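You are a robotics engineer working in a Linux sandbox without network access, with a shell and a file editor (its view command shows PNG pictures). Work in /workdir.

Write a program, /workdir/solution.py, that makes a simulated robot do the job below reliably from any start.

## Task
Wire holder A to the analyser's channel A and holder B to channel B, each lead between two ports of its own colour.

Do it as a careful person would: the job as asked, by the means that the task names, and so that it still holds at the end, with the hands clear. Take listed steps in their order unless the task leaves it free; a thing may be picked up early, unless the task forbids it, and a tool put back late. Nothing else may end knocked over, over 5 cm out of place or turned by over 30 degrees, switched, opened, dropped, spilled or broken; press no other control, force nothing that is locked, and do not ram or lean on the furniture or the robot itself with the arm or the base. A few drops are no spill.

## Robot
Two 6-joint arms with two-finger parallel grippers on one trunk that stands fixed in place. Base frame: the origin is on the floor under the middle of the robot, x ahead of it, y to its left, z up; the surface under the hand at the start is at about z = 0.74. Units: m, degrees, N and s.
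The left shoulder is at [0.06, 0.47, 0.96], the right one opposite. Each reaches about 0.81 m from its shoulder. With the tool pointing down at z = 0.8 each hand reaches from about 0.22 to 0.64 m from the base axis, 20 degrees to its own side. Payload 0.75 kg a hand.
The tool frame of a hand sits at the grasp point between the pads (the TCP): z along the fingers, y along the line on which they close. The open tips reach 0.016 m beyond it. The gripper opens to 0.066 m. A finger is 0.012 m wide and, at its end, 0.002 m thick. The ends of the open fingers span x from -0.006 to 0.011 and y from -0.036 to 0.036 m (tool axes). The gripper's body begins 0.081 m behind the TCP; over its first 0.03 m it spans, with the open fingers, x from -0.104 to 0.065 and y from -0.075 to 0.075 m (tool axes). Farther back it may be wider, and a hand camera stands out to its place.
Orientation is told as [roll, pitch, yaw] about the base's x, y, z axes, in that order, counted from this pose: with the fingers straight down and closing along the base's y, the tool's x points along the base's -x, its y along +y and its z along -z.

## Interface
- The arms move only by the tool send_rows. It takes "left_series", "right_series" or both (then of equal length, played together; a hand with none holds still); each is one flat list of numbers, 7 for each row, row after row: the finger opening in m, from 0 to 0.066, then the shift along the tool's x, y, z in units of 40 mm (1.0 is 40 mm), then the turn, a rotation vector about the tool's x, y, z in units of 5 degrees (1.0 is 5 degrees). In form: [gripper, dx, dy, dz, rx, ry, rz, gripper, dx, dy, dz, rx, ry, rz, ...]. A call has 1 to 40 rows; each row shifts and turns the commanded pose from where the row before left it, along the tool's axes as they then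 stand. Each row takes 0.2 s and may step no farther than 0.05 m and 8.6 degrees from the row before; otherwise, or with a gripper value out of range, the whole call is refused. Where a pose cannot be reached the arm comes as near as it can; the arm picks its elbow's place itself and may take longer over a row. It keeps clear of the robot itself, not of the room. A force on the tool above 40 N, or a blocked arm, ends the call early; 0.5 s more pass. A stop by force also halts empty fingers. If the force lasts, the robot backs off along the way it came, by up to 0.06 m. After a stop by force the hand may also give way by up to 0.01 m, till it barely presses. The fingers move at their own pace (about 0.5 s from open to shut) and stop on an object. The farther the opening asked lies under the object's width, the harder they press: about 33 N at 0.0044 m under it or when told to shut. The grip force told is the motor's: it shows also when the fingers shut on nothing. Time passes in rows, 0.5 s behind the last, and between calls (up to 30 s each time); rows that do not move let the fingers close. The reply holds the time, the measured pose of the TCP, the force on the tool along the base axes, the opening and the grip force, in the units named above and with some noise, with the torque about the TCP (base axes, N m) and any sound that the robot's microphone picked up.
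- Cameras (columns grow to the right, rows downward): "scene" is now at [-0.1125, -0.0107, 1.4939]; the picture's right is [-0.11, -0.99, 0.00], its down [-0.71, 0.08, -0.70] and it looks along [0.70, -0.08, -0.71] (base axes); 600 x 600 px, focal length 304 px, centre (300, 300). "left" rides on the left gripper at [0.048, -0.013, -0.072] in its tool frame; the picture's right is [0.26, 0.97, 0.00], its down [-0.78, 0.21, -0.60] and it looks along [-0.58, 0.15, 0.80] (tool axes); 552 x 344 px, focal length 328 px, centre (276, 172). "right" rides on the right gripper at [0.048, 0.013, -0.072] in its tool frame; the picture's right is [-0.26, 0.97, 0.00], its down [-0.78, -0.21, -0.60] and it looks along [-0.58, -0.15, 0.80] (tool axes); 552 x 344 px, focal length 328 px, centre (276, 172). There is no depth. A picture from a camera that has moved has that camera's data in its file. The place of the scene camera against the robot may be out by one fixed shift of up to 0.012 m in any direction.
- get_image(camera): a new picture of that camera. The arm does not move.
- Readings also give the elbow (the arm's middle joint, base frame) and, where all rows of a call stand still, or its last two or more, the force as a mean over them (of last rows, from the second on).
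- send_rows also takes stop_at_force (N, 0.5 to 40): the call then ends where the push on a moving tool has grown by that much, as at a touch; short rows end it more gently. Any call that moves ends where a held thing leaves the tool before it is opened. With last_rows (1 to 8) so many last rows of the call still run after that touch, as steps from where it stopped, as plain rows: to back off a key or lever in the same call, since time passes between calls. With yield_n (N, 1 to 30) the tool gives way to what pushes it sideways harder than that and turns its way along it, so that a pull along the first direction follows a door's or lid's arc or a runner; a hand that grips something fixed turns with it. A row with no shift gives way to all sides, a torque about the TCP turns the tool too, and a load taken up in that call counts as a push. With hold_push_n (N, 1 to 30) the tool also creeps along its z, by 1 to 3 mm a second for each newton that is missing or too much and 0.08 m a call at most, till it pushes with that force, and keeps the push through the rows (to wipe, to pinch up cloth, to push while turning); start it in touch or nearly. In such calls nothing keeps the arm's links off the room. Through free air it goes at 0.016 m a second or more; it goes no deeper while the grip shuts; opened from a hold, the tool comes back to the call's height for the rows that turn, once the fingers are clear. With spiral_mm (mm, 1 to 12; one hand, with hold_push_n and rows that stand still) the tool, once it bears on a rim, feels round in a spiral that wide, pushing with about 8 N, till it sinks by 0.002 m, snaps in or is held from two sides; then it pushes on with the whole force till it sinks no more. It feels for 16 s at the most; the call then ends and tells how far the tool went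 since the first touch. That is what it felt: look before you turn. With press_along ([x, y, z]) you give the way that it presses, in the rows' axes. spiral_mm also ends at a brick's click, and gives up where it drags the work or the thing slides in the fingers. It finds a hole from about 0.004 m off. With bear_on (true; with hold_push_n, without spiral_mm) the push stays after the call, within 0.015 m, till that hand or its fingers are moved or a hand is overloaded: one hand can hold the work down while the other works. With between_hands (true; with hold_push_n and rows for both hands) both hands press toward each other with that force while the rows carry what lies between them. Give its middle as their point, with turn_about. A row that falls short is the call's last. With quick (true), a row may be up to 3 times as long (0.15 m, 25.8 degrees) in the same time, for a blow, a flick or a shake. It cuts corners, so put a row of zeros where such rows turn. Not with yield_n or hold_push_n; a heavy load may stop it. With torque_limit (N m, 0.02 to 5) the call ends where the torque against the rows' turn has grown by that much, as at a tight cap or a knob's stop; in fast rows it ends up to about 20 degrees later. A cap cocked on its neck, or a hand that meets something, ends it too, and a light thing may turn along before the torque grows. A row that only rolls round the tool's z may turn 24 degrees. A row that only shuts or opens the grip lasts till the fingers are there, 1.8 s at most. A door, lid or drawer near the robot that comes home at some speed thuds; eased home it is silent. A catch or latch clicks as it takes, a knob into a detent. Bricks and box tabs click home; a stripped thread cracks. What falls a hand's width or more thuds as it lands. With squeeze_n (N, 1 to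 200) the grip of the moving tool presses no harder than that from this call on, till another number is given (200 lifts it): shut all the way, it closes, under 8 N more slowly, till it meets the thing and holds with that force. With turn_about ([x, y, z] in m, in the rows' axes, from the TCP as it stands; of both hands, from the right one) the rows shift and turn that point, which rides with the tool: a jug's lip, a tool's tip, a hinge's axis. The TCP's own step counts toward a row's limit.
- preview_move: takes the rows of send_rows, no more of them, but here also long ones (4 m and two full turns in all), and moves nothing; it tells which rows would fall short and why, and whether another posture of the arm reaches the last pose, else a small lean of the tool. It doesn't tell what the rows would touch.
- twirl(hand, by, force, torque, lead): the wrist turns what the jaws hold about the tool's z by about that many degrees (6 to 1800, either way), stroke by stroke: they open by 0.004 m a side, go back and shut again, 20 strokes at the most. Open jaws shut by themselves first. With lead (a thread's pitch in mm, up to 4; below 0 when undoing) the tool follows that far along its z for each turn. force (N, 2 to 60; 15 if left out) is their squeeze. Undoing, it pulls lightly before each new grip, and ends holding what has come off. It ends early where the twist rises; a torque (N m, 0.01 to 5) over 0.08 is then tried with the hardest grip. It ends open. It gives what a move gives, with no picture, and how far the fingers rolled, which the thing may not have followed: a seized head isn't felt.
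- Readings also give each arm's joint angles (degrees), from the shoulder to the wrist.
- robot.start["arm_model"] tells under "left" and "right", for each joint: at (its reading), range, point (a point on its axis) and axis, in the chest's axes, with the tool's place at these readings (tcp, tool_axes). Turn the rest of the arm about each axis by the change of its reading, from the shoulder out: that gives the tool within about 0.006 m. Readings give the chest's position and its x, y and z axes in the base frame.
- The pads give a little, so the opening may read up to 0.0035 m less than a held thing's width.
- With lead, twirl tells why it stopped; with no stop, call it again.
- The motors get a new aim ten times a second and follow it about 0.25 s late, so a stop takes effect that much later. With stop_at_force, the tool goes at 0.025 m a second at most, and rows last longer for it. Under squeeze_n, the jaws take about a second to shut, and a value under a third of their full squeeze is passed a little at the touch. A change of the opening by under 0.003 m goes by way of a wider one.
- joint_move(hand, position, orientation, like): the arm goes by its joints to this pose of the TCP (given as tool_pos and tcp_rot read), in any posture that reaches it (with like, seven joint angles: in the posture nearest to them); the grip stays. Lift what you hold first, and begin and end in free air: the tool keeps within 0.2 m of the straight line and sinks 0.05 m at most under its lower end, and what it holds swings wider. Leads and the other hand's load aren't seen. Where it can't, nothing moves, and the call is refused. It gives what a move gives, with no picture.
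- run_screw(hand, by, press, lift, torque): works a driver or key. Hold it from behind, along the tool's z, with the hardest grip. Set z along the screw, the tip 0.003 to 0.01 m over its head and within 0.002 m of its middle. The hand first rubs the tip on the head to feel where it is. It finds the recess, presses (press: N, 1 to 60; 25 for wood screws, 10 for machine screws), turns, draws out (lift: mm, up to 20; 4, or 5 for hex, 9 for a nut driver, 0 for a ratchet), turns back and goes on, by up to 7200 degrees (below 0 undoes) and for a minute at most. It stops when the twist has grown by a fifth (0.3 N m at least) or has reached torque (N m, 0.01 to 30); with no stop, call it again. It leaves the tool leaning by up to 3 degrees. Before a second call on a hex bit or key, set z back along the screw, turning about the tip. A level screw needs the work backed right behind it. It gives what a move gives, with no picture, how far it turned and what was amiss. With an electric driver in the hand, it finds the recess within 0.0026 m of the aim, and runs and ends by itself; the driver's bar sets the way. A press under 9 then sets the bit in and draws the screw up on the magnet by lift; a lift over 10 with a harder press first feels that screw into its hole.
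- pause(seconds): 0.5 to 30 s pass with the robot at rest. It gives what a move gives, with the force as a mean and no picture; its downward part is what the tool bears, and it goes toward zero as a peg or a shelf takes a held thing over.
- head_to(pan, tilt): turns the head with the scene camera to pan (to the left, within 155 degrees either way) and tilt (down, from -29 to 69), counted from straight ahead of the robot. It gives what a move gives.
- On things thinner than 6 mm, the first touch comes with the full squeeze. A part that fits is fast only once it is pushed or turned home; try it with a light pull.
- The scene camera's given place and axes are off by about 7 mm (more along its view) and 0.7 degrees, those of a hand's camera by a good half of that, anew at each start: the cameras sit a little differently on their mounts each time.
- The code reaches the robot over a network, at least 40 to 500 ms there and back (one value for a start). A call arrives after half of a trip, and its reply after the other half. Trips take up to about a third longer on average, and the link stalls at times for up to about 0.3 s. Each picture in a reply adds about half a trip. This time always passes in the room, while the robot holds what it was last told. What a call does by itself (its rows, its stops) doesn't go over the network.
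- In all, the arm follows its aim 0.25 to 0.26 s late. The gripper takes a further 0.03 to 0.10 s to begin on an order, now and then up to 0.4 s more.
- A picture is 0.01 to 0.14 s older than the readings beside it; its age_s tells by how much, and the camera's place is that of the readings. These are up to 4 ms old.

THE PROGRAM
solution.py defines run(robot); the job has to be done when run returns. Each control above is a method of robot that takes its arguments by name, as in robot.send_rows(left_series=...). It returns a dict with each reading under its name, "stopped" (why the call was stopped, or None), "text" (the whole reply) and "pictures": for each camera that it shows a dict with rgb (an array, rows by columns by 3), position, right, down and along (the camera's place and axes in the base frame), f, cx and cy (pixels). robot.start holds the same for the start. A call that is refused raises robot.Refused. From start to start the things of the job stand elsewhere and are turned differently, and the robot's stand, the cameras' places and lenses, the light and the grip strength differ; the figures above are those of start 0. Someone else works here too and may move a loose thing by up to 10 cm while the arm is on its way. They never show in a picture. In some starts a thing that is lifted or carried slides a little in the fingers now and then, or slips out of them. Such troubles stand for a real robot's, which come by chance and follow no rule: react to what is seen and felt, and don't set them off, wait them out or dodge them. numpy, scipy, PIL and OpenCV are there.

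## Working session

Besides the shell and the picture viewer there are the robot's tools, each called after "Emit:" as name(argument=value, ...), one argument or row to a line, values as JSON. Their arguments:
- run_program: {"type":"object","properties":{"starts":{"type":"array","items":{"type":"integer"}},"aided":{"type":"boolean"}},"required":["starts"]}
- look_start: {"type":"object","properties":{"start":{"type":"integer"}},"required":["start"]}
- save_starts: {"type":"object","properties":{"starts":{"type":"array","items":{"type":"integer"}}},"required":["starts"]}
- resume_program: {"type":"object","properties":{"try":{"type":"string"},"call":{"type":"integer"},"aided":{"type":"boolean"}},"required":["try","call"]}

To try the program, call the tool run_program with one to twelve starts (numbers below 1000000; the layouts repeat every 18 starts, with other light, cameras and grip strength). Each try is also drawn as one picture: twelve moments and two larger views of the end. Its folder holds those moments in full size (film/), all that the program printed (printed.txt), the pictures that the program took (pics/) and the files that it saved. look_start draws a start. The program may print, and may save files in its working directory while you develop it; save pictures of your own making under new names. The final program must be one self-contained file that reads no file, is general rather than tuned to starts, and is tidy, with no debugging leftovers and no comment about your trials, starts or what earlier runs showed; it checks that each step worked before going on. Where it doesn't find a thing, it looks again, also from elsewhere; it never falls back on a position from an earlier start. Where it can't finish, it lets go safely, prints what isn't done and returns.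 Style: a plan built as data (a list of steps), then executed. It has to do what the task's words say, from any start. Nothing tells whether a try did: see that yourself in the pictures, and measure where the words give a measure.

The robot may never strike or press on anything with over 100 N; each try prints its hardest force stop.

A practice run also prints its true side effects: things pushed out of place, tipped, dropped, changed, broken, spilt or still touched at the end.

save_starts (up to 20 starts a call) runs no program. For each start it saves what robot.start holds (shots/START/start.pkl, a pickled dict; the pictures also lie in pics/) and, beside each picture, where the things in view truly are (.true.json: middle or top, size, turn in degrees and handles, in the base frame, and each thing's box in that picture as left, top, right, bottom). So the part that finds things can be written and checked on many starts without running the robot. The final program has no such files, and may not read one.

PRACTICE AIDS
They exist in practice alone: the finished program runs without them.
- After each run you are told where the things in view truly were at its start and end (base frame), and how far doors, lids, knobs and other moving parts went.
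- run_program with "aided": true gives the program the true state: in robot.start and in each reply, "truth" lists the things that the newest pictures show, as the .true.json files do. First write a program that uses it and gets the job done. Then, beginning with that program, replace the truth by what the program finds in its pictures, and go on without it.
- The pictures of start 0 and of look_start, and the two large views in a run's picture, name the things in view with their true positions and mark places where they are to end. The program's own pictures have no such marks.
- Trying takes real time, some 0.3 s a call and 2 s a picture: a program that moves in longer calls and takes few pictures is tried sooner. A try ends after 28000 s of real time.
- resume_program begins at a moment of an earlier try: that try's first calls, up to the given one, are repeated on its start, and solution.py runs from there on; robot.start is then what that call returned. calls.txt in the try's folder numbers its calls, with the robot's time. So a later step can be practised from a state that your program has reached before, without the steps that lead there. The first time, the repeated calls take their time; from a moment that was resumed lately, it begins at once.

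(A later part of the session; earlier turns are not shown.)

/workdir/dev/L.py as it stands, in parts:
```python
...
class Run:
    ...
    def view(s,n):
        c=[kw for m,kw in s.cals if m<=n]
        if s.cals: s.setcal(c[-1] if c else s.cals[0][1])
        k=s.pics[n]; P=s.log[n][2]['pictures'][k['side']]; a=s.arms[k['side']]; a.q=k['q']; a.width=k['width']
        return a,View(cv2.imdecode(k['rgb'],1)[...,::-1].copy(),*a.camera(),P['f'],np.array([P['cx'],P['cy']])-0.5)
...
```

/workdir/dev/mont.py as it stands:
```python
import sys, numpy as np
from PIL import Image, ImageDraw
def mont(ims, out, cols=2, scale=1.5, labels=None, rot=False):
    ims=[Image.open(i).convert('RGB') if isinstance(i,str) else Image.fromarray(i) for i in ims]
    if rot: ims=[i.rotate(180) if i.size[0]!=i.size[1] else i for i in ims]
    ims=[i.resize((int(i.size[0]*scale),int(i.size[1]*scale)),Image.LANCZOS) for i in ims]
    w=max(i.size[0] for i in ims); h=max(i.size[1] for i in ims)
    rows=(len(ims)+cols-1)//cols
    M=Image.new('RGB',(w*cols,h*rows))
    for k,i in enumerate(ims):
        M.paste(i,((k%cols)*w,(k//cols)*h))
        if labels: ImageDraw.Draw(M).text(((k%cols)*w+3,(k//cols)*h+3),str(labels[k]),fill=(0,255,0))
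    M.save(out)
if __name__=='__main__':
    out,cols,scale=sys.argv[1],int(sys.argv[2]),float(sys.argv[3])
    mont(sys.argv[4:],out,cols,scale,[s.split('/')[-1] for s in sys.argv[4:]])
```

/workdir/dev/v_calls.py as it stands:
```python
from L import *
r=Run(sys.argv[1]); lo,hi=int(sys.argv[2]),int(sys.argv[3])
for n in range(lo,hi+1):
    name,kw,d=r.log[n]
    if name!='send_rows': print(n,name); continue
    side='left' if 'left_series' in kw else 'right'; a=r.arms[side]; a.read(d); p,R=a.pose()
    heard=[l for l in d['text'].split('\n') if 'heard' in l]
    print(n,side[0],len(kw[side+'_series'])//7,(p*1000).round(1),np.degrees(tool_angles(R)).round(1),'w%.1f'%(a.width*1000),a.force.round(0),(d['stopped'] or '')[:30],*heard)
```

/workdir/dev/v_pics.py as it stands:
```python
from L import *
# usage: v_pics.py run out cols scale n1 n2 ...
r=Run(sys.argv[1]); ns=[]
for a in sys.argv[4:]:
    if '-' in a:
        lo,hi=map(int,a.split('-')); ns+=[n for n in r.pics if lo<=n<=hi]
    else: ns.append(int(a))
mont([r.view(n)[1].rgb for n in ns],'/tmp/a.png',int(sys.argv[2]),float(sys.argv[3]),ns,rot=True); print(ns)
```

Emit:
run_program(
  starts=[309,310,311,312,313,314,315,316,317,318,322,323],
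)

```text
start 309: the program ran to its end; ended at 1044 s after 729 calls; force stops 0; side effects: none; picture: runs/021_start309/film.png
truly, at the start (base frame, m): red lead middle [0.359, 0.215, 0.743]; red plug middle [0.302, 0.371, 0.746], turned 105.0 degrees; red plug middle [0.416, 0.057, 0.746], turned -164.0 degrees; black lead middle [0.287, 0.021, 0.743]; black plug middle [0.297, 0.188, 0.746], turned 126.0 degrees; black plug middle [0.277, -0.146, 0.746], turned 175.0 degrees; yellow lead middle [0.399, 0.099, 0.744]; yellow plug middle [0.433, 0.26, 0.746], turned 165.0 degrees; yellow plug middle [0.377, -0.067, 0.746], turned 85.0 degrees; red lead middle [0.413, -0.443, 0.743]; red plug middle [0.408, -0.277, 0.746], turned 117.0 degrees; red plug middle [0.418, -0.611, 0.746], turned 161.0 degrees; black lead middle [0.366, -0.418, 0.743]; black plug middle [0.345, -0.252, 0.746], turned 136.0 degrees; black plug middle [0.386, -0.584, 0.746], turned -175.0 degrees; yellow lead middle [0.231, -0.346, 0.743]
truly, at the end (base frame, m): red lead middle [0.376, 0.076, 0.766]; red plug middle [0.449, 0.18, 0.785], turned -89.0 degrees; red plug middle [0.449, -0.025, 0.785], turned -90.0 degrees; black lead middle [0.374, 0.038, 0.773]; black plug middle [0.448, 0.14, 0.785], turned -92.0 degrees; black plug middle [0.449, -0.065, 0.785], turned -89.0 degrees; yellow lead middle [0.379, 0.01, 0.77]; yellow plug middle [0.447, 0.1, 0.785], turned -95.0 degrees; yellow plug middle [0.447, -0.104, 0.785], turned -92.0 degrees; red lead middle [0.398, -0.301, 0.764]; red plug middle [0.448, -0.195, 0.785], turned 90.0 degrees; red plug middle [0.449, -0.4, 0.785], turned -78.0 degrees; black lead middle [0.384, -0.338, 0.768]; black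 plug middle [0.449, -0.235, 0.785], turned 90.0 degrees; black plug middle [0.449, -0.44, 0.785], turned 89.0 degrees; yellow lead middle [0.372, -0.374, 0.775]
[729 1044s] Both holders are wired.

start 310: the program ran to its end; ended at 890 s after 687 calls; force stops 0; side effects: none; picture: runs/021_start310/film.png
truly, at the start (base frame, m): red lead middle [0.363, 0.139, 0.743]; red plug middle [0.401, 0.302, 0.746], turned 102.0 degrees; red plug middle [0.325, -0.023, 0.746], turned 146.0 degrees; black lead middle [0.464, 0.221, 0.743]; black plug middle [0.432, 0.384, 0.746], turned 177.0 degrees; black plug middle [0.499, 0.058, 0.746], turned 153.0 degrees; yellow lead middle [0.464, 0.175, 0.744]; yellow plug middle [0.482, 0.34, 0.746], turned 177.0 degrees; yellow plug middle [0.44, 0.011, 0.746], turned -7.0 degrees; red lead middle [0.356, -0.239, 0.743]; red plug middle [0.366, -0.072, 0.746], turned 112.0 degrees; red plug middle [0.346, -0.406, 0.746], turned 155.0 degrees; black lead middle [0.455, -0.305, 0.743]; black plug middle [0.427, -0.14, 0.746], turned 139.0 degrees; yellow lead middle [0.326, -0.408, 0.743]; yellow plug middle [0.302, -0.244, 0.746], turned 171.0 degrees
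truly, at the end (base frame, m): red lead middle [0.422, 0.131, 0.774]; red plug middle [0.498, 0.23, 0.785], turned 91.0 degrees; red plug middle [0.499, 0.025, 0.785], turned 81.0 degrees; black lead middle [0.43, 0.097, 0.769]; black plug middle [0.499, -0.015, 0.785], turned -91.0 degrees; yellow lead middle [0.433, 0.057, 0.771]; yellow plug middle [0.498, -0.054, 0.785], turned -91.0 degrees; red lead middle [0.421, -0.245, 0.775]; red plug middle [0.498, -0.145, 0.785], turned -83.0 degrees; red plug middle [0.498, -0.35, 0.785], turned 93.0 degrees; black lead middle [0.425, -0.286, 0.771]; black plug middle [0.499, -0.185, 0.785], turned 91.0 degrees; black plug middle [0.499, -0.39, 0.785], turned 89.0 degrees; yellow lead middle [0.425, -0.325, 0.772]; yellow plug middle [0.497, -0.225, 0.785], turned 95.0 degrees; yellow plug middle [0.498, -0.43, 0.785], turned 90.0 degrees
[687 890s] Both holders are wired.

start 311: the program ran to its end; ended at 959 s after 746 calls; force stops 0; side effects: none; picture: runs/021_start311/film.png
truly, at the start (base frame, m): red lead middle [0.32, 0.055, 0.743]; red plug middle [0.324, 0.221, 0.746], turned 114.0 degrees; red plug middle [0.316, -0.112, 0.746], turned 158.0 degrees; black lead middle [0.454, 0.158, 0.743]; black plug middle [0.437, 0.321, 0.746], turned 2.0 degrees; black plug middle [0.481, -0.005, 0.746], turned 169.0 degrees; yellow lead middle [0.45, 0.146, 0.744]; yellow plug middle [0.501, 0.303, 0.746], turned 168.0 degrees; yellow plug middle [0.395, -0.01, 0.746], turned -18.0 degrees; red lead middle [0.373, -0.433, 0.743]; red plug middle [0.367, -0.266, 0.746], turned 171.0 degrees; red plug middle [0.379, -0.6, 0.746], turned 159.0 degrees; black lead middle [0.442,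 -0.443, 0.743]; black plug middle [0.43, -0.276, 0.746], turned 133.0 degrees; black plug middle [0.453, -0.61, 0.746], turned -178.0 degrees; yellow lead middle [0.365, -0.295, 0.745]
truly, at the end (base frame, m): red lead middle [0.426, 0.08, 0.767]; red plug middle [0.499, 0.18, 0.785], turned -90.0 degrees; red plug middle [0.498, -0.025, 0.785], turned -91.0 degrees; black lead middle [0.429, 0.044, 0.764]; black plug middle [0.498, 0.14, 0.785], turned -89.0 degrees; black plug middle [0.499, -0.065, 0.785], turned -91.0 degrees; yellow lead middle [0.433, 0.007, 0.772]; yellow plug middle [0.498, 0.1, 0.785], turned -90.0 degrees; yellow plug middle [0.498, -0.105, 0.785], turned -91.0 degrees; red lead middle [0.429, -0.303, 0.769]; red plug middle [0.498, -0.195, 0.785], turned 91.0 degrees; red plug middle [0.498, -0.4, 0.785], turned -92.0 degrees; black lead middle [0.453, -0.343, 0.766]; black plug middle [0.498, -0.235, 0.785], turned 90.0 degrees; black plug middle [0.499, -0.44, 0.785], turned -89.0 degrees; yellow lead middle [0.431, -0.366, 0.775]
[746 959s] Both holders are wired.

start 312: the program ran to its end; ended at 1061 s after 836 calls; force stops 1, the hardest at 40 N; side effects: none; picture: runs/021_start312/film.png
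truly, at the start (base frame, m): red lead middle [0.303, 0.102, 0.743]; red plug middle [0.321, 0.268, 0.746], turned 109.0 degrees; red plug middle [0.284, -0.064, 0.746], turned 153.0 degrees; black lead middle [0.375, 0.173, 0.743]; black plug middle [0.354, 0.339, 0.746], turned 136.0 degrees; black plug middle [0.395, 0.008, 0.746], turned -175.0 degrees; yellow lead middle [0.457, 0.102, 0.743]; yellow plug middle [0.486, 0.265, 0.746], turned 155.0 degrees; yellow plug middle [0.428, -0.062, 0.746], turned 131.0 degrees; red lead middle [0.468, -0.367, 0.746]; red plug middle [0.456, -0.2, 0.746], turned -176.0 degrees; red plug middle [0.481, -0.533, 0.746], turned 5.0 degrees; black lead middle [0.44, -0.297, 0.743]; black plug middle [0.412, -0.133, 0.746], turned 173.0 degrees; black plug middle [0.468, -0.462, 0.746], turned 18.0 degrees; yellow lead middle [0.331, -0.292, 0.743]
truly, at the end (base frame, m): red lead middle [0.422, 0.13, 0.776]; red plug middle [0.499, 0.23, 0.785], turned 149.0 degrees; red plug middle [0.499, 0.025, 0.785], turned 90.0 degrees; black lead middle [0.429, 0.094, 0.763]; black plug middle [0.499, 0.19, 0.785], turned -89.0 degrees; black plug middle [0.499, -0.015, 0.785], turned -94.0 degrees; yellow lead middle [0.425, 0.054, 0.772]; yellow plug middle [0.498, 0.15, 0.785], turned 91.0 degrees; yellow plug middle [0.498, -0.055, 0.785], turned -92.0 degrees; red lead middle [0.483, -0.223, 0.787]; red plug middle [0.498, -0.35, 0.785], turned 90.0 degrees; black lead middle [0.424, -0.281, 0.775]; black plug middle [0.496, -0.185, 0.785], turned -91.0 degrees; black plug middle [0.498, -0.39, 0.785], turned -89.0 degrees; yellow lead middle [0.422, -0.324, 0.775]; yellow plug middle [0.497, -0.225, 0.785], turned -90.0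 degrees
[836 1061s] Both holders are wired.

start 313: the program ran to its end; ended at 1256 s after 794 calls; force stops 0; side effects: none; picture: runs/021_start313/film.png
truly, at the start (base frame, m): red lead middle [0.292, 0.015, 0.745]; red plug middle [0.306, 0.181, 0.746], turned 174.0 degrees; red plug middle [0.288, -0.152, 0.746], turned -1.0 degrees; black lead middle [0.342, 0.086, 0.743]; black plug middle [0.39, 0.245, 0.746], turned 141.0 degrees; black plug middle [0.293, -0.074, 0.746], turned -7.0 degrees; yellow lead middle [0.449, 0.119, 0.743]; yellow plug middle [0.479, 0.282, 0.746], turned 154.0 degrees; yellow plug middle [0.419, -0.045, 0.746], turned 131.0 degrees; red lead middle [0.422, -0.21, 0.744]; red plug middle [0.458, -0.046, 0.746], turned 167.0 degrees; red plug middle [0.388, -0.373, 0.746], turned -4.0 degrees; black lead middle [0.419, -0.332, 0.743]; black plug middle [0.436, -0.166, 0.746], turned -12.0 degrees; black plug middle [0.404, -0.498, 0.746], turned 174.0 degrees; yellow lead middle [0.313, -0.355, 0.743]
truly, at the end (base frame, m): red lead middle [0.425, 0.126, 0.776]; red plug middle [0.498, 0.23, 0.785], turned -94.0 degrees; red plug middle [0.499, 0.025, 0.785], turned 88.0 degrees; black lead middle [0.424, 0.091, 0.776]; black plug middle [0.499, 0.19, 0.785], turned -91.0 degrees; black plug middle [0.499, -0.015, 0.785], turned -90.0 degrees; yellow lead middle [0.428, 0.054, 0.769]; yellow plug middle [0.498, 0.15, 0.785], turned 90.0 degrees; yellow plug middle [0.498, -0.055, 0.785], turned 89.0 degrees; red lead middle [0.431, -0.244, 0.773]; red plug middle [0.499, -0.145, 0.785], turned -89.0 degrees; red plug middle [0.499, -0.35, 0.785], turned -90.0 degrees; black lead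 middle [0.434, -0.294, 0.771]; black plug middle [0.499, -0.185, 0.785], turned 90.0 degrees; black plug middle [0.498, -0.39, 0.785], turned -91.0 degrees; yellow lead middle [0.427, -0.325, 0.774]
[794 1256s] Both holders are wired.

start 314: the program ran to its end; ended at 1172 s after 851 calls; force stops 0; side effects: none; picture: runs/021_start314/film.png
truly, at the start (base frame, m): red lead middle [0.325, 0.252, 0.743]; red plug middle [0.315, 0.419, 0.746], turned 119.0 degrees; red plug middle [0.335, 0.085, 0.746], turned 163.0 degrees; black lead middle [0.414, 0.191, 0.743]; black plug middle [0.4, 0.357, 0.746], turned 144.0 degrees; black plug middle [0.428, 0.024, 0.746], turned 177.0 degrees; yellow lead middle [0.436, 0.252, 0.744]; yellow plug middle [0.485, 0.409, 0.746], turned 161.0 degrees; yellow plug middle [0.382, 0.096, 0.746], turned -23.0 degrees; red lead middle [0.29, -0.184, 0.743]; red plug middle [0.286, -0.018, 0.746], turned 119.0 degrees; red plug middle [0.295, -0.351, 0.746], turned 160.0 degrees; black lead middle [0.367, -0.227, 0.743]; black plug middle [0.372, -0.06, 0.746], turned 130.0 degrees; black plug middle [0.361, -0.394, 0.746], turned 167.0 degrees; yellow lead middle [0.314, -0.393, 0.743]
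truly, at the end (base frame, m): red lead middle [0.374, 0.183, 0.778]; red plug middle [0.449, 0.28, 0.785], turned 106.0 degrees; red plug middle [0.449, 0.075, 0.785], turned -91.0 degrees; black lead middle [0.373, 0.133, 0.767]; black plug middle [0.448, 0.24, 0.785], turned -83.0 degrees; black plug middle [0.448, 0.035, 0.785], turned -93.0 degrees; yellow lead middle [0.374, 0.1, 0.774]; yellow plug middle [0.448, -0.005, 0.785], turned 90.0 degrees; red lead middle [0.373, -0.194, 0.774]; red plug middle [0.449, -0.095, 0.785], turned -89.0 degrees; black lead middle [0.374, -0.234, 0.773]; black plug middle [0.449, -0.135, 0.785], turned -91.0 degrees; yellow lead middle [0.383, -0.27, 0.788]; yellow plug middle [0.448, -0.175, 0.785], turned -88.0 degrees; sealed battery carton middle [0.39, 0.632, 0.8], turned 0.0 degrees; sealed battery carton middle [0.39, 0.688, 0.8], turned 0.0 degrees
[851 1172s] Both holders are wired.

start 315: the program ran to its end; ended at 1193 s after 906 calls; force stops 0; side effects: none; picture: runs/021_start315/film.png
truly, at the start (base frame, m): red lead middle [0.28, 0.122, 0.743]; red plug middle [0.272, 0.289, 0.746], turned 118.0 degrees; red plug middle [0.288, -0.045, 0.746], turned 162.0 degrees; black lead middle [0.419, 0.206, 0.743]; black plug middle [0.468, 0.366, 0.746], turned 112.0 degrees; black plug middle [0.37, 0.047, 0.746], turned 161.0 degrees; yellow lead middle [0.493, 0.175, 0.743]; yellow plug middle [0.519, 0.339, 0.746], turned 155.0 degrees; yellow plug middle [0.467, 0.011, 0.746], turned 132.0 degrees; red lead middle [0.399, -0.223, 0.743]; red plug middle [0.419, -0.057, 0.746], turned 109.0 degrees; red plug middle [0.38, -0.389, 0.746], turned 153.0 degrees; black lead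 middle [0.467, -0.3, 0.743]; black plug middle [0.484, -0.134, 0.746], turned 124.0 degrees; black plug middle [0.45, -0.466, 0.746], turned 172.0 degrees; yellow lead middle [0.292, -0.31, 0.743]
truly, at the end (base frame, m): red lead middle [0.422, 0.13, 0.775]; red plug middle [0.498, 0.23, 0.785], turned 91.0 degrees; red plug middle [0.499, 0.025, 0.785], turned 88.0 degrees; black lead middle [0.427, 0.095, 0.772]; black plug middle [0.499, 0.19, 0.785], turned -92.0 degrees; black plug middle [0.499, -0.015, 0.785], turned -90.0 degrees; yellow lead middle [0.428, 0.056, 0.769]; yellow plug middle [0.498, 0.15, 0.785], turned 91.0 degrees; yellow plug middle [0.498, -0.055, 0.785], turned -92.0 degrees; red lead middle [0.424, -0.244, 0.776]; red plug middle [0.499, -0.145, 0.785], turned -88.0 degrees; red plug middle [0.499, -0.35, 0.785], turned 85.0 degrees; black lead middle [0.429, -0.29, 0.769]; black plug middle [0.499, -0.185, 0.785], turned -137.0 degrees; black plug middle [0.498, -0.39, 0.785], turned 88.0 degrees; yellow lead middle [0.425, -0.318, 0.775]
[906 1192s] Both holders are wired.

start 316: the program ran to its end; ended at 998 s after 685 calls; force stops 0; side effects: none; picture: runs/021_start316/film.png
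truly, at the start (base frame, m): red lead middle [0.359, 0.12, 0.743]; red plug middle [0.299, 0.276, 0.746], turned 29.0 degrees; red plug middle [0.426, -0.034, 0.746], turned -163.0 degrees; black lead middle [0.247, -0.014, 0.743]; black plug middle [0.222, 0.151, 0.746], turned 138.0 degrees; black plug middle [0.273, -0.179, 0.746], turned -173.0 degrees; yellow lead middle [0.394, -0.014, 0.743]; yellow plug middle [0.404, 0.144, 0.746], turned -22.0 degrees; yellow plug middle [0.4, -0.176, 0.746], turned 178.0 degrees; red lead middle [0.373, -0.488, 0.744]; red plug middle [0.409, -0.326, 0.746], turned -11.0 degrees; red plug middle [0.341, -0.653, 0.746], turned 167.0 degrees; black lead middle [0.398, -0.325, 0.743]; black plug middle [0.431, -0.161, 0.746], turned 57.0 degrees; black plug middle [0.386, -0.492, 0.746], turned 168.0 degrees; yellow lead middle [0.282, -0.433, 0.743]
truly, at the end (base frame, m): red lead middle [0.375, 0.033, 0.771]; red plug middle [0.449, 0.13, 0.785], turned -91.0 degrees; red plug middle [0.449, -0.075, 0.785], turned -90.0 degrees; black lead middle [0.373, -0.009, 0.774]; black plug middle [0.448, 0.09, 0.785], turned 92.0 degrees; black plug middle [0.448, -0.115, 0.785], turned -90.0 degrees; yellow lead middle [0.374, -0.049, 0.775]; yellow plug middle [0.448, 0.05, 0.785], turned -93.0 degrees; yellow plug middle [0.448, -0.155, 0.785], turned -86.0 degrees; red lead middle [0.405, -0.354, 0.765]; red plug middle [0.449, -0.245, 0.785], turned 89.0 degrees; red plug middle [0.448, -0.45, 0.785], turned -90.0 degrees; black lead middle [0.373, -0.389, 0.771]; black plug middle [0.448, -0.285, 0.785], turned 84.0 degrees; black plug middle [0.449, -0.49, 0.785], turned 86.0 degrees; yellow lead middle [0.376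, -0.423, 0.771]
[685 998s] Both holders are wired.

start 317: the program ran to its end; ended at 920 s after 666 calls; force stops 0; side effects: none; picture: runs/021_start317/film.png
truly, at the start (base frame, m): red lead middle [0.36, 0.198, 0.747]; red plug middle [0.413, 0.356, 0.746], turned 162.0 degrees; red plug middle [0.313, 0.037, 0.746], turned -17.0 degrees; black lead middle [0.34, 0.095, 0.743]; black plug middle [0.365, 0.26, 0.746], turned 169.0 degrees; black plug middle [0.316, -0.071, 0.746], turned 103.0 degrees; yellow lead middle [0.494, 0.161, 0.743]; yellow plug middle [0.507, 0.326, 0.746], turned 160.0 degrees; yellow plug middle [0.481, -0.005, 0.746], turned 137.0 degrees; red lead middle [0.372, -0.22, 0.743]; red plug middle [0.406, -0.061, 0.746], turned 177.0 degrees; red plug middle [0.341, -0.382, 0.746], turned 165.0 degrees; black lead middle [0.399, -0.212, 0.744]; black plug middle [0.357, -0.05, 0.746], turned -155.0 degrees; black plug middle [0.42, -0.379, 0.746], turned 10.0 degrees; yellow lead middle [0.303, -0.373, 0.743]
truly, at the end (base frame, m): red lead middle [0.422, 0.131, 0.777]; red plug middle [0.498, 0.23, 0.785], turned 90.0 degrees; black lead middle [0.422, 0.091, 0.778]; black plug middle [0.499, 0.19, 0.785], turned -92.0 degrees; yellow lead middle [0.426, 0.055, 0.772]; yellow plug middle [0.498, 0.15, 0.785], turned 91.0 degrees; red lead middle [0.424, -0.244, 0.773]; black lead middle [0.425, -0.283, 0.772]; black plug middle [0.499, -0.39, 0.785], turned -90.0 degrees; yellow lead middle [0.426, -0.327, 0.773]; yellow plug middle [0.498, -0.43, 0.785], turned 99.0 degrees; sealed battery carton middle [0.44, 0.582, 0.8], turned 0.0 degrees; sealed battery carton middle [0.44, 0.638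, 0.8], turned 0.0 degrees; carton comb middle [0.44, 0.61, 0.755], turned -90.0 degrees; yellow shelf tray right inner wall middle [0.44, 0.73, 0.741], turned to -0.0 degrees (shut 90.0, open 0.0); yellow shelf tray right front ear middle [0.36, 0.791, 0.741], turned to 0.0 degrees (shut 90.0, open 0.0)
truly, parts that move: yellow shelf tray right inner wall turns from 90 (shut) to 0 (open) degrees: -0 at the start, -0 to -0 on the way, -0 at the end; yellow shelf tray right front ear turns from 90 (shut) to 0 (open) degrees: 0 at the start, 0 to 0 on the way, 0 at the end
[666 920s] Both holders are wired.

start 318: the program ran to its end; ended at 970 s after 677 calls; force stops 0; side effects: none; picture: runs/021_start318/film.png
truly, at the start (base frame, m): red lead middle [0.265, 0.182, 0.743]; red plug middle [0.267, 0.348, 0.746], turned 115.0 degrees; red plug middle [0.264, 0.014, 0.746], turned 159.0 degrees; black lead middle [0.332, 0.2, 0.743]; black plug middle [0.329, 0.367, 0.746], turned 130.0 degrees; black plug middle [0.335, 0.033, 0.746], turned 179.0 degrees; yellow lead middle [0.41, 0.198, 0.743]; yellow plug middle [0.427, 0.363, 0.746], turned 159.0 degrees; yellow plug middle [0.393, 0.033, 0.746], turned 136.0 degrees; red lead middle [0.32, -0.336, 0.743]; red plug middle [0.329, -0.169, 0.746], turned 114.0 degrees; red plug middle [0.311, -0.503, 0.746], turned 156.0 degrees; black lead middle [0.365, -0.224, 0.743]; black plug middle [0.383, -0.058, 0.746], turned 124.0 degrees; black plug middle [0.346, -0.39, 0.746], turned 162.0 degrees; yellow lead middle [0.228, -0.198, 0.743]
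truly, at the end (base frame, m): red lead middle [0.374, 0.181, 0.771]; red plug middle [0.449, 0.28, 0.785], turned -90.0 degrees; red plug middle [0.448, 0.075, 0.785], turned -92.0 degrees; black lead middle [0.375, 0.142, 0.777]; black plug middle [0.449, 0.24, 0.785], turned -94.0 degrees; black plug middle [0.449, 0.035, 0.785], turned -87.0 degrees; yellow lead middle [0.374, 0.104, 0.775]; yellow plug middle [0.447, 0.2, 0.785], turned 94.0 degrees; yellow plug middle [0.447, -0.005, 0.785], turned -91.0 degrees; red lead middle [0.388, -0.204, 0.769]; red plug middle [0.449, -0.095, 0.785], turned 90.0 degrees; red plug middle [0.448, -0.3, 0.785], turned 90.0 degrees; black lead middle [0.374, -0.235, 0.773]; black plug middle [0.449, -0.135, 0.785], turned 91.0 degrees; black plug middle [0.449, -0.34, 0.785], turned 89.0 degrees; yellow lead middle [0.373, -0.275, 0.775]
[677 970s] Both holders are wired.

start 322: the program ran to its end; ended at 968 s after 696 calls; force stops 0; side effects: none; picture: runs/021_start322/film.png
truly, at the start (base frame, m): red lead middle [0.392, 0.167, 0.743]; red plug middle [0.402, 0.334, 0.746], turned 112.0 degrees; red plug middle [0.382, 0.001, 0.746], turned 156.0 degrees; black lead middle [0.475, 0.02, 0.743]; black plug middle [0.433, 0.181, 0.746], turned 88.0 degrees; black plug middle [0.517, -0.142, 0.746], turned -167.0 degrees; yellow lead middle [0.467, 0.076, 0.744]; yellow plug middle [0.489, 0.24, 0.746], turned -7.0 degrees; yellow plug middle [0.453, -0.09, 0.746], turned 177.0 degrees; red lead middle [0.384, -0.282, 0.743]; red plug middle [0.386, -0.115, 0.746], turned 115.0 degrees; red plug middle [0.382, -0.449, 0.746], turned 159.0 degrees; black lead middle [0.505, -0.389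, 0.743]; black plug middle [0.503, -0.222, 0.746], turned 130.0 degrees; black plug middle [0.507, -0.556, 0.746], turned 179.0 degrees; yellow lead middle [0.342, -0.436, 0.743]
truly, at the end (base frame, m): red lead middle [0.474, 0.081, 0.77]; red plug middle [0.549, 0.18, 0.785], turned -90.0 degrees; red plug middle [0.548, -0.025, 0.785], turned 94.0 degrees; black lead middle [0.476, 0.038, 0.769]; black plug middle [0.549, 0.14, 0.785], turned -88.0 degrees; black plug middle [0.549, -0.065, 0.785], turned -90.0 degrees; yellow lead middle [0.477, 0.007, 0.774]; yellow plug middle [0.547, 0.1, 0.785], turned -91.0 degrees; yellow plug middle [0.548, -0.105, 0.785], turned -90.0 degrees; red lead middle [0.472, -0.294, 0.774]; red plug middle [0.548, -0.4, 0.785], turned 87.0 degrees; black lead middle [0.494, -0.344, 0.767]; black plug middle [0.549, -0.44, 0.785], turned 87.0 degrees; yellow lead middle [0.474, -0.375, 0.772]; yellow plug middle [0.547, -0.48, 0.785], turned -88.0 degrees; sealed battery carton middle [0.49, 0.532, 0.8], turned 0.0 degrees
[696 968s] Both holders are wired.

start 323: the program ran to its end; ended at 1292 s after 734 calls; force stops 0; side effects: none; picture: runs/021_start323/film.png
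truly, at the start (base frame, m): red lead middle [0.272, 0.133, 0.743]; red plug middle [0.278, 0.3, 0.746], turned 114.0 degrees; red plug middle [0.267, -0.034, 0.746], turned 158.0 degrees; black lead middle [0.375, 0.204, 0.743]; black plug middle [0.327, 0.364, 0.746], turned 159.0 degrees; black plug middle [0.424, 0.044, 0.746], turned -164.0 degrees; yellow lead middle [0.408, 0.122, 0.744]; yellow plug middle [0.416, 0.288, 0.746], turned 123.0 degrees; yellow plug middle [0.431, -0.044, 0.746], turned 178.0 degrees; red lead middle [0.406, -0.382, 0.743]; red plug middle [0.425, -0.216, 0.746], turned 109.0 degrees; red plug middle [0.387, -0.548, 0.746], turned 153.0 degrees; black lead middle [0.346, -0.295, 0.743]; black plug middle [0.363, -0.129, 0.746], turned 123.0 degrees; black plug middle [0.328, -0.461, 0.746], turned 172.0 degrees; yellow lead middle [0.274, -0.299, 0.743]
truly, at the end (base frame, m): red lead middle [0.373, 0.181, 0.774]; red plug middle [0.449, 0.28, 0.785], turned 91.0 degrees; red plug middle [0.448, 0.075, 0.785], turned -92.0 degrees; black lead middle [0.375, 0.143, 0.772]; black plug middle [0.449, 0.24, 0.785], turned 92.0 degrees; black plug middle [0.448, 0.035, 0.785], turned -89.0 degrees; yellow lead middle [0.372, 0.098, 0.772]; yellow plug middle [0.448, 0.2, 0.785], turned -92.0 degrees; yellow plug middle [0.448, -0.005, 0.785], turned 83.0 degrees; red lead middle [0.394, -0.201, 0.766]; red plug middle [0.448, -0.095, 0.785], turned 90.0 degrees; red plug middle [0.449, -0.3, 0.785], turned 95.0 degrees; black lead middle [0.388, -0.24, 0.768]; black plug middle [0.449, -0.135, 0.785], turned 94.0 degrees; black plug middle [0.449, -0.34, 0.785], turned 89.0 degrees; yellow lead middle [0.374, -0.276, 0.773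]
[734 1292s] Both holders are wired.
```

```bash
cd /workdir/dev; python3 summ.py $(ls ../runs | grep '^021'); grep "PLAN" ../runs/021_start312/out.txt | cut -c1-170; rm -f /tmp/a.png; python3 - <<'E'
from L import *
r=Run('021_start312'); ns=[n for n in sorted(r.pics) if r.pics[n]['side']=='right'][-9:]
mont([r.view(n)[1].rgb for n in ns],'/tmp/a.png',3,1.0,ns,rot=True)
E
```

```text
== 021_start309 [729 1044s] Both holders are wired. | share min 0.69 max along 3.2 across 3.9 pitch 3.4 | pinch err [1.4 2.  1.3]
    0 [0,1,1]  1 [0,0,1]  2 [0,0,1]  3 [1,1,2]
== 021_start310 [687 890s] Both holders are wired. | share min 0.60 max along 2.1 across 4.4 pitch 2.5 | pinch err [2.5 1.8 2.5]
    0 [2,1,1]  1 [1,0,0]  2 [1,0,1]  3 [1,0,0]
== 021_start311 [746 959s] Both holders are wired. | share min 0.64 max along 3.2 across 3.0 pitch 3.1 | pinch err [2.2 1.8 3.2]
    3 [1,0,0]  2 [1,0,0]  1 [2,1,0]  0 [1,2,1]
   [633 805s] Planning anew: the yellow plug is not free to be gripped.
== 021_start312 [836 1061s] Both holders are wired. | share min 0.05 max along 16.8 across 8.5 pitch 9.0 | pinch err [2.2 2.8 3.2]
    2 [None,10,None]  2 [None,11,None]  2 [None,11,None]  3 [1,1,1]  2 [1,2,0]  1 [0,0,0]  0 [0,1,0]
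   [234 304s] Planning anew: the yellow plug is not where it was.
   [512 677s]    pushed False snap depth 22.6 [-5.7  8. ] roll 0 F [-4. -3.  1.]
   [517 682s] Planning anew: the red plug is not seen to sit in the fingers.
   [526 698s]   DrawOut(2black)
   [536 709s] Planning anew: the black plug is not seen to sit in the fingers.
   [545 724s]   DrawOut(2black)
   [554 735s] Planning anew: the black plug is not seen to sit in the fingers.
   [618 808s]    pushed False snap depth 14.7 [-0.  -0.6] roll 0 F [-7. -7.  3.]
   call 511 stopped in row 1 (right hand): the held thing left the tool; the commanded pose is now the 
   call 618 stopped in row 1 (right hand): the force on the tool passed its limit at 40 N (the reading 
== 021_start313 [794 1256s] Both holders are wired. | share min 0.69 max along 3.6 across 3.3 pitch 1.9 | pinch err [2.5 3.2 2.9]
    0 [0,0,-1]  1 [0,-1,0]  2 [-1,0,0]  3 [0,1,1]
   [573 921s]    pushed False enter depth 0.7 [-1.5 -2. ] roll -20 F [-24.  11.   4.]
== 021_start314 [851 1172s] Both holders are wired. | share min 0.76 max along 2.0 across 5.1 pitch 14.4 | pinch err [3.9 2.7 2.7]
    0 [0,2,0]  1 [0,1,0]  2 [0,1,0]  3 [0,1,-1]
   [647 895s] Planning anew: the yellow plug is not free to be gripped.
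   [667 921s]   Drag(yellow [0.399 0.2  ] -> [0.298 0.08 ] l)
== 021_start315 [906 1192s] Both holders are wired. | share min 0.52 max along 3.1 across 2.7 pitch 7.3 | pinch err [3.3 1.5 2.6]
    3 [None,2,1]  2 [None,None,None]  0 [2,1,0]  1 [0,-1,0]  2 [0,0,0]  3 [0,2,1]
   [294 398s]   Drag(black [ 0.446 -0.266] -> [ 0.358 -0.288] r)
   call 314  : pop
== 021_start316 [685 998s] Both holders are wired. | share min 0.71 max along 2.9 across 2.9 pitch 2.9 | pinch err [2.5 2.5 3.6]
    3 [2,1,1]  2 [0,1,0]  1 [1,1,0]  0 [1,2,1]
   call 361 stopped in row 1 (right hand): the held thing left the tool; the commanded pose is now the 
== 021_start317 [666 920s] Both holders are wired. | share min 0.60 max along 2.2 across 2.0 pitch 3.1 | pinch err [2.9 2.6 3. ]
    3 [0,0,0]  2 [0,0,1]  1 [0,-1,0]  0 [1,0,0]
== 021_start318 [677 970s] Both holders are wired. | share min 0.79 max along 2.5 across 1.9 pitch 4.3 | pinch err [3.4 2.9 3.3]
    0 [1,1,1]  1 [2,1,1]  2 [0,1,0]  3 [1,1,0]
== 021_start322 [696 968s] Both holders are wired. | share min 0.76 max along 4.0 across 3.7 pitch 4.5 | pinch err [2.3 2.2 1.7]
    3 [1,0,1]  2 [-1,-1,-1]  1 [2,1,1]  0 [1,1,1]
== 021_start323 [734 1292s] Both holders are wired. | share min 0.71 max along 2.0 across 2.3 pitch 2.1 | pinch err [2.3 2.  2.8]
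    3 [0,0,0]  2 [1,0,0]  1 [1,1,0]  0 [0,1,1]
[113 151s] PLAN Take(black [0.363 0.337] yaw98 s1.13 l t18 r0 a-6 c0.0) Seat(0black) Take(black [0.405 0.013] yaw-82 s1.09 l t26 r0 a-6 c0.4) Seat(1black)
[195 252s] PLAN Take(yellow [0.494 0.264] yaw82 s1.18 l t18 r-21 a-6 c1.3) Seat(0yellow) Take(yellow [ 0.439 -0.057] yaw-102 s1.15 l t26 r15 a-6 c1.7) Seat(1yellow)
[254 328s] PLAN Take(yellow [ 0.439 -0.028] yaw-94 s0.99 l t26 r8 a-6 c1.2) Seat(1yellow)
[313 398s] PLAN Take(red [ 0.295 -0.06 ] yaw-96 s1.17 l t18 r0 a-6 c0.1) Seat(1red) Take(red [0.329 0.265] yaw84 s1.18 l t18 r0 a-6 c0.2) Seat(0red)
[402 506s] PLAN Take(black [ 0.423 -0.134] yaw102 s1.12 r t18 r0 a-6 c0.0) LayDown([ 0.366 -0.233] yaw90)
[443 562s] PLAN Take(red [ 0.491 -0.528] yaw-86 s1.20 r t18 r8 a-6 c0.3) Seat(3red) Take(red [ 0.467 -0.201] yaw94 s1.20 r t26 r-21 a-6 c2.0) Seat(2red)
[583 771s] PLAN Take(red [ 0.483 -0.15 ] yaw2 s1.14 r t26 r0 a-10 c2.2) Seat(2red)
[662 853s] PLAN Take(black [ 0.366 -0.231] yaw76 s0.96 r t18 r8 a-6 c0.2) Seat(2black) Take(black [ 0.479 -0.453] yaw-86 s1.10 r t18 r15 a-6 c0.7) Seat(3black)
[753 956s] PLAN Take(yellow [ 0.34  -0.127] yaw92 s1.18 r t18 r0 a-6 c0.0) Seat(2yellow) Take(yellow [ 0.344 -0.454] yaw-92 s0.93 r t11 r0 a-6 c0.2) Seat(3yellow)
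```

View /tmp/a.png

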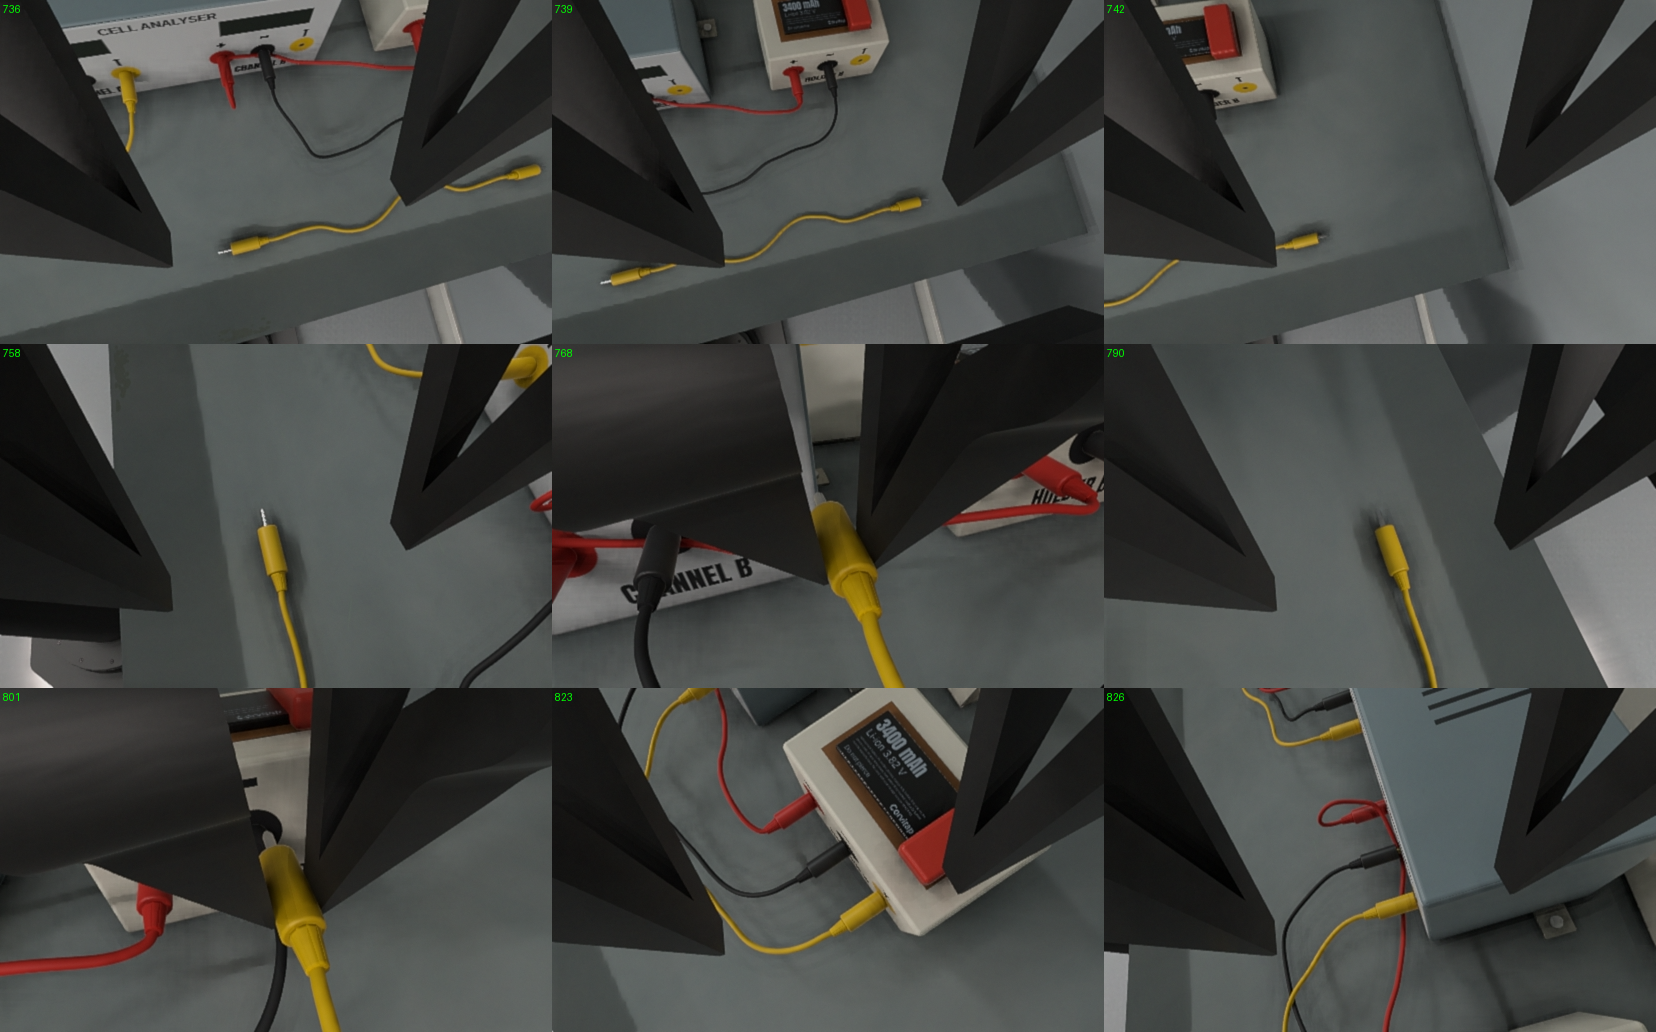

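```bash
cd /workdir/dev; sed -n '/^\[443/,/^\[753/p' ../runs/021_start312/out.txt | cut -c1-150; python3 v_calls.py 021_start312 497 522 | cut -c1-150; python3 v_calls.py 021_start316 352 366 | cut -c1-150; rm -f /tmp/a.png; python3 v_pics.py 021_start312 4 0.8 480-565 584-700
```

```text
[443 562s] PLAN Take(red [ 0.491 -0.528] yaw-86 s1.20 r t18 r8 a-6 c0.3) Seat(3red) Take(red [ 0.467 -0.201] yaw94 s1.20 r t26 r-21 a-6 c2.0) Seat(2re
[443 562s]   Take(red [ 0.491 -0.528] yaw-86 s1.20 r t18 r8 a-6 c0.3)
[456 584s]    pinched [ 0.4923 -0.5276  0.746 ] w0.0105 t18 r8 err [ 0.7 -0.5  0.4]
[457 585s]   Seat(3red)
[460 591s]    fit red 0.79 along 1.3 across -0.1 side -0.1 pitch 0.1
[478 606s]    pushed True snap depth 17.0 [-0.2 -0.5] roll -10 F [-21.   0.  -1.]
[481 610s]   Take(red [ 0.467 -0.201] yaw94 s1.20 r t26 r-21 a-6 c2.0)
[495 643s]    pinched [ 0.4733 -0.1976  0.746 ] w0.0099 t34 r-33 err [2.2 0.7 3.2]
[496 644s]   Seat(2red)
[501 667s]    fit red 0.71 along -1.3 across -3.8 side -0.5 pitch 2.4
[512 677s]    pushed False snap depth 22.6 [-5.7  8. ] roll 0 F [-4. -3.  1.]
[517 682s]    fit red 0.05 along -16.8 across -0.2 side 4.8 pitch -0.0
[517 682s] Planning anew: the red plug is not seen to sit in the fingers.
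[526 698s]    gaps 2 [None, 10, None]
[526 698s]   DrawOut(2black)
[536 709s]    fit black 0.10 along 8.2 across 0.3 side -1.0 pitch 0.2
[536 709s] Planning anew: the black plug is not seen to sit in the fingers.
[545 724s]    gaps 2 [None, 11, None]
[545 724s]   DrawOut(2black)
[554 735s]    fit black 0.14 along 6.6 across 8.5 side 0.6 pitch -0.1
[554 735s] Planning anew: the black plug is not seen to sit in the fingers.
[563 750s]    gaps 2 [None, 11, None]
[583 771s] PLAN Take(red [ 0.483 -0.15 ] yaw2 s1.14 r t26 r0 a-10 c2.2) Seat(2red)
[583 771s]   Take(red [ 0.483 -0.15 ] yaw2 s1.14 r t26 r0 a-10 c2.2)
[597 790s]    pinched [ 0.4843 -0.1496  0.746 ] w0.0105 t26 r0 err [0.9 2.8 1.1]
[598 791s]   Seat(2red)
[601 794s]    fit red 0.74 along -2.5 across 2.9 side -0.0 pitch -9.0
[618 808s]    pushed False snap depth 14.7 [-0.  -0.6] roll 0 F [-7. -7.  3.]
[623 814s]    fit red 0.64 along -0.1 across 0.3 side 0.1 pitch 3.6
[639 827s]    pushed True snap depth 15.9 [ 0.4 -0.3] roll 0 F [-16.  -3.   1.]
[662 853s] PLAN Take(black [ 0.366 -0.231] yaw76 s0.96 r t18 r8 a-6 c0.2) Seat(2black) Take(black [ 0.479 -0.453] yaw-86 s1.10 r t18 r15 a-6 c0.7) Sea
[662 853s]   Take(black [ 0.366 -0.231] yaw76 s0.96 r t18 r8 a-6 c0.2)
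[675 871s]    pinched [ 0.3653 -0.2316  0.746 ] w0.0109 t18 r8 err [ 0.5  0.  -0.1]
[676 872s]   Seat(2black)
[679 877s]    fit black 0.76 along 0.3 across -1.3 side 0.1 pitch -0.6
[696 891s]    pushed True snap depth 15.5 [ 0.6 -0.3] roll 0 F [-27.  -3.  -0.]
[699 895s]   Take(black [ 0.479 -0.453] yaw-86 s1.10 r t18 r15 a-6 c0.7)
[711 911s]    pinched [ 0.4743 -0.4386  0.746 ] w0.0106 t11 r8 err [1.  0.2 0.4]
[712 912s]   Seat(3black)
[715 917s]    fit black 0.79 along -0.2 across -1.2 side 0.1 pitch 0.1
[730 930s]    pushed True snap depth 15.6 [ 0.6 -0.9] roll 0 F [-17.   1.  -2.]
[753 956s] PLAN Take(yellow [ 0.34  -0.127] yaw92 s1.18 r t18 r0 a-6 c0.0) Seat(2yellow) Take(yellow [ 0.344 -0.454] yaw-92 s0.93 r t11 r0 a-6 c0.2) S
497 joint_move
498 r 40 [ 452.  -204.8  833. ] [-23.3   7.8  45.4] w9.6 [ 3.  1. -4.] 
499 r 40 [ 407.6 -181.7  827.3] [58.1 22.9  2.3] w9.5 [ -4. -10.  -2.] 
500 r 21 [ 462.7 -162.9  825.7] [ 0.3 34.4  0.2] w9.5 [2. 1. 3.] 
501 get_image
502 r 2 [ 462.7 -148.1  817.1] [-0.7 36.  -0.3] w9.7 [ -4. -10.   2.] 
503 r 2 [ 467.3 -142.9  812.7] [-0.3 36.5  0. ] w9.7 [-6. -9.  2.] 
504 r 2 [ 474.4 -143.7  810.2] [-0.1 36.5  0.3] w9.7 [-5. -7.  2.] 
505 r 1 [ 478.1 -143.2  806. ] [-0.1 36.5  0.2] w9.7 [-6. -7.  2.] 
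506 r 1 [ 480.3 -144.3  805.5] [-0.3 36.4  0. ] w9.7 [-5. -8.  2.] 
507 r 1 [ 483.4 -142.1  805.4] [-0.8 36.3 -0.1] w9.7 [-6. -8.  2.] 
508 r 1 [ 485.5 -140.9  804.4] [-0.7 36.3 -0.1] w9.7 [-8. -8.  2.] 
509 r 1 [ 485.6 -140.7  803.9] [-0.5 36.3 -0.2] w9.7 [-10.  -9.   2.] 
510 r 1 [ 485.9 -140.4  803.4] [-0.2 35.9 -0.2] w9.7 [-17. -11.   3.] 
511 r 1 [ 496.4 -145.1  807.6] [-0.6 36.8 -0.2] w0.0 [3. 2. 1.] stopped in row 1 (right hand):
512 r 1 [ 505.5 -144.5  813.6] [-0.2 37.4  0.2] w0.0 [-4. -3.  1.] 
513 r 1 [ 505.4 -144.7  813.7] [-0.3 37.3  0.2] w0.0 [-1. -2. -4.] 
514 r 9 [ 463.5 -139.8  827.4] [ 0.1 37.1  0.6] w0.0 [ 6.  6. -4.] 
515 joint_move
516 r 3 [ 458.3 -164.3  819.6] [ 0.1 35.8 -0.1] w0.0 [ 5.  6. -4.] 
517 get_image
518 r 1 [ 457.9 -164.2  819.6] [-0.1 35.7  0. ] w0.0 [-1. -0. -1.] 
519 r 4 [ 457.9 -163.9  819.6] [ 0.  35.5 -0. ] w20.1 [-1. -2. -1.] 
520 r 3 [ 435.7 -163.   850.2] [-0.2 35.3 -0. ] w20.1 [ 6.  5. -4.] 
521 joint_move
522 r 27 [ 518.3 -250.8  939. ] [ 90.  -11.9  11.6] w65.4 [-15.  -7.  -3.] 
352 r 1 [ 423.4 -287.5  804.6] [-0.2 11.5  0.2] w10.1 [-7. -3.  2.] 
353 r 1 [ 425.9 -287.6  804.5] [-0.2 11.4  0.2] w10.1 [-7. -3.  2.] 
354 r 1 [ 426.7 -287.7  803.5] [-0.1 11.3  0.1] w10.1 [-8. -3.  2.] 
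355 r 1 [ 429.5 -287.7  804.4] [-0.4 11.6 -0.2] w10.1 [-9. -3.  0.] 
356 r 1 [ 432.  -288.   805.1] [-0.1 11.7 -0.3] w10.1 [-11.  -3.   1.] 
357 r 1 [ 433.4 -287.8  804.9] [-0.  11.6 -0.2] w10.1 [-15.  -3.   1.] 
358 r 1 [ 433.6 -287.8  804.3] [-0.1 11.5 -0.3] w10.1 [-16.  -2.   2.] 
359 r 1 [ 434.6 -288.3  804.6] [ 0.1 11.3 -0.1] w10.1 [-17.  -1.   2.] 
360 r 1 [ 438.  -288.8  806. ] [-0.5 11.8 -0.1] w9.4 [-19.  -1.   1.]  heard: snap
361 r 1 [ 440.8 -288.8  807.5] [-0.2 12.1 -0.1] w0.0 [-1.  0.  6.] stopped in row 1 (right hand):
362 r 4 [ 440.2 -288.2  808.1] [-0.2 12.   0. ] w19.8 [-1.  1. -3.] 
363 r 3 [ 435.8 -287.   852.5] [-0.1 12.7  0.6] w19.8 [-1. -1. -5.] 
364 joint_move
365 r 11 [ 291.1  -39.3 1051.3] [  0.  -27.8  -0.1] w65.8 [-2. -2.  1.] 
366 get_image
[484, 501, 517, 523, 526, 536, 542, 545, 554, 560, 563, 588, 601, 623, 645, 648, 651, 656, 659, 662, 667, 679]
```

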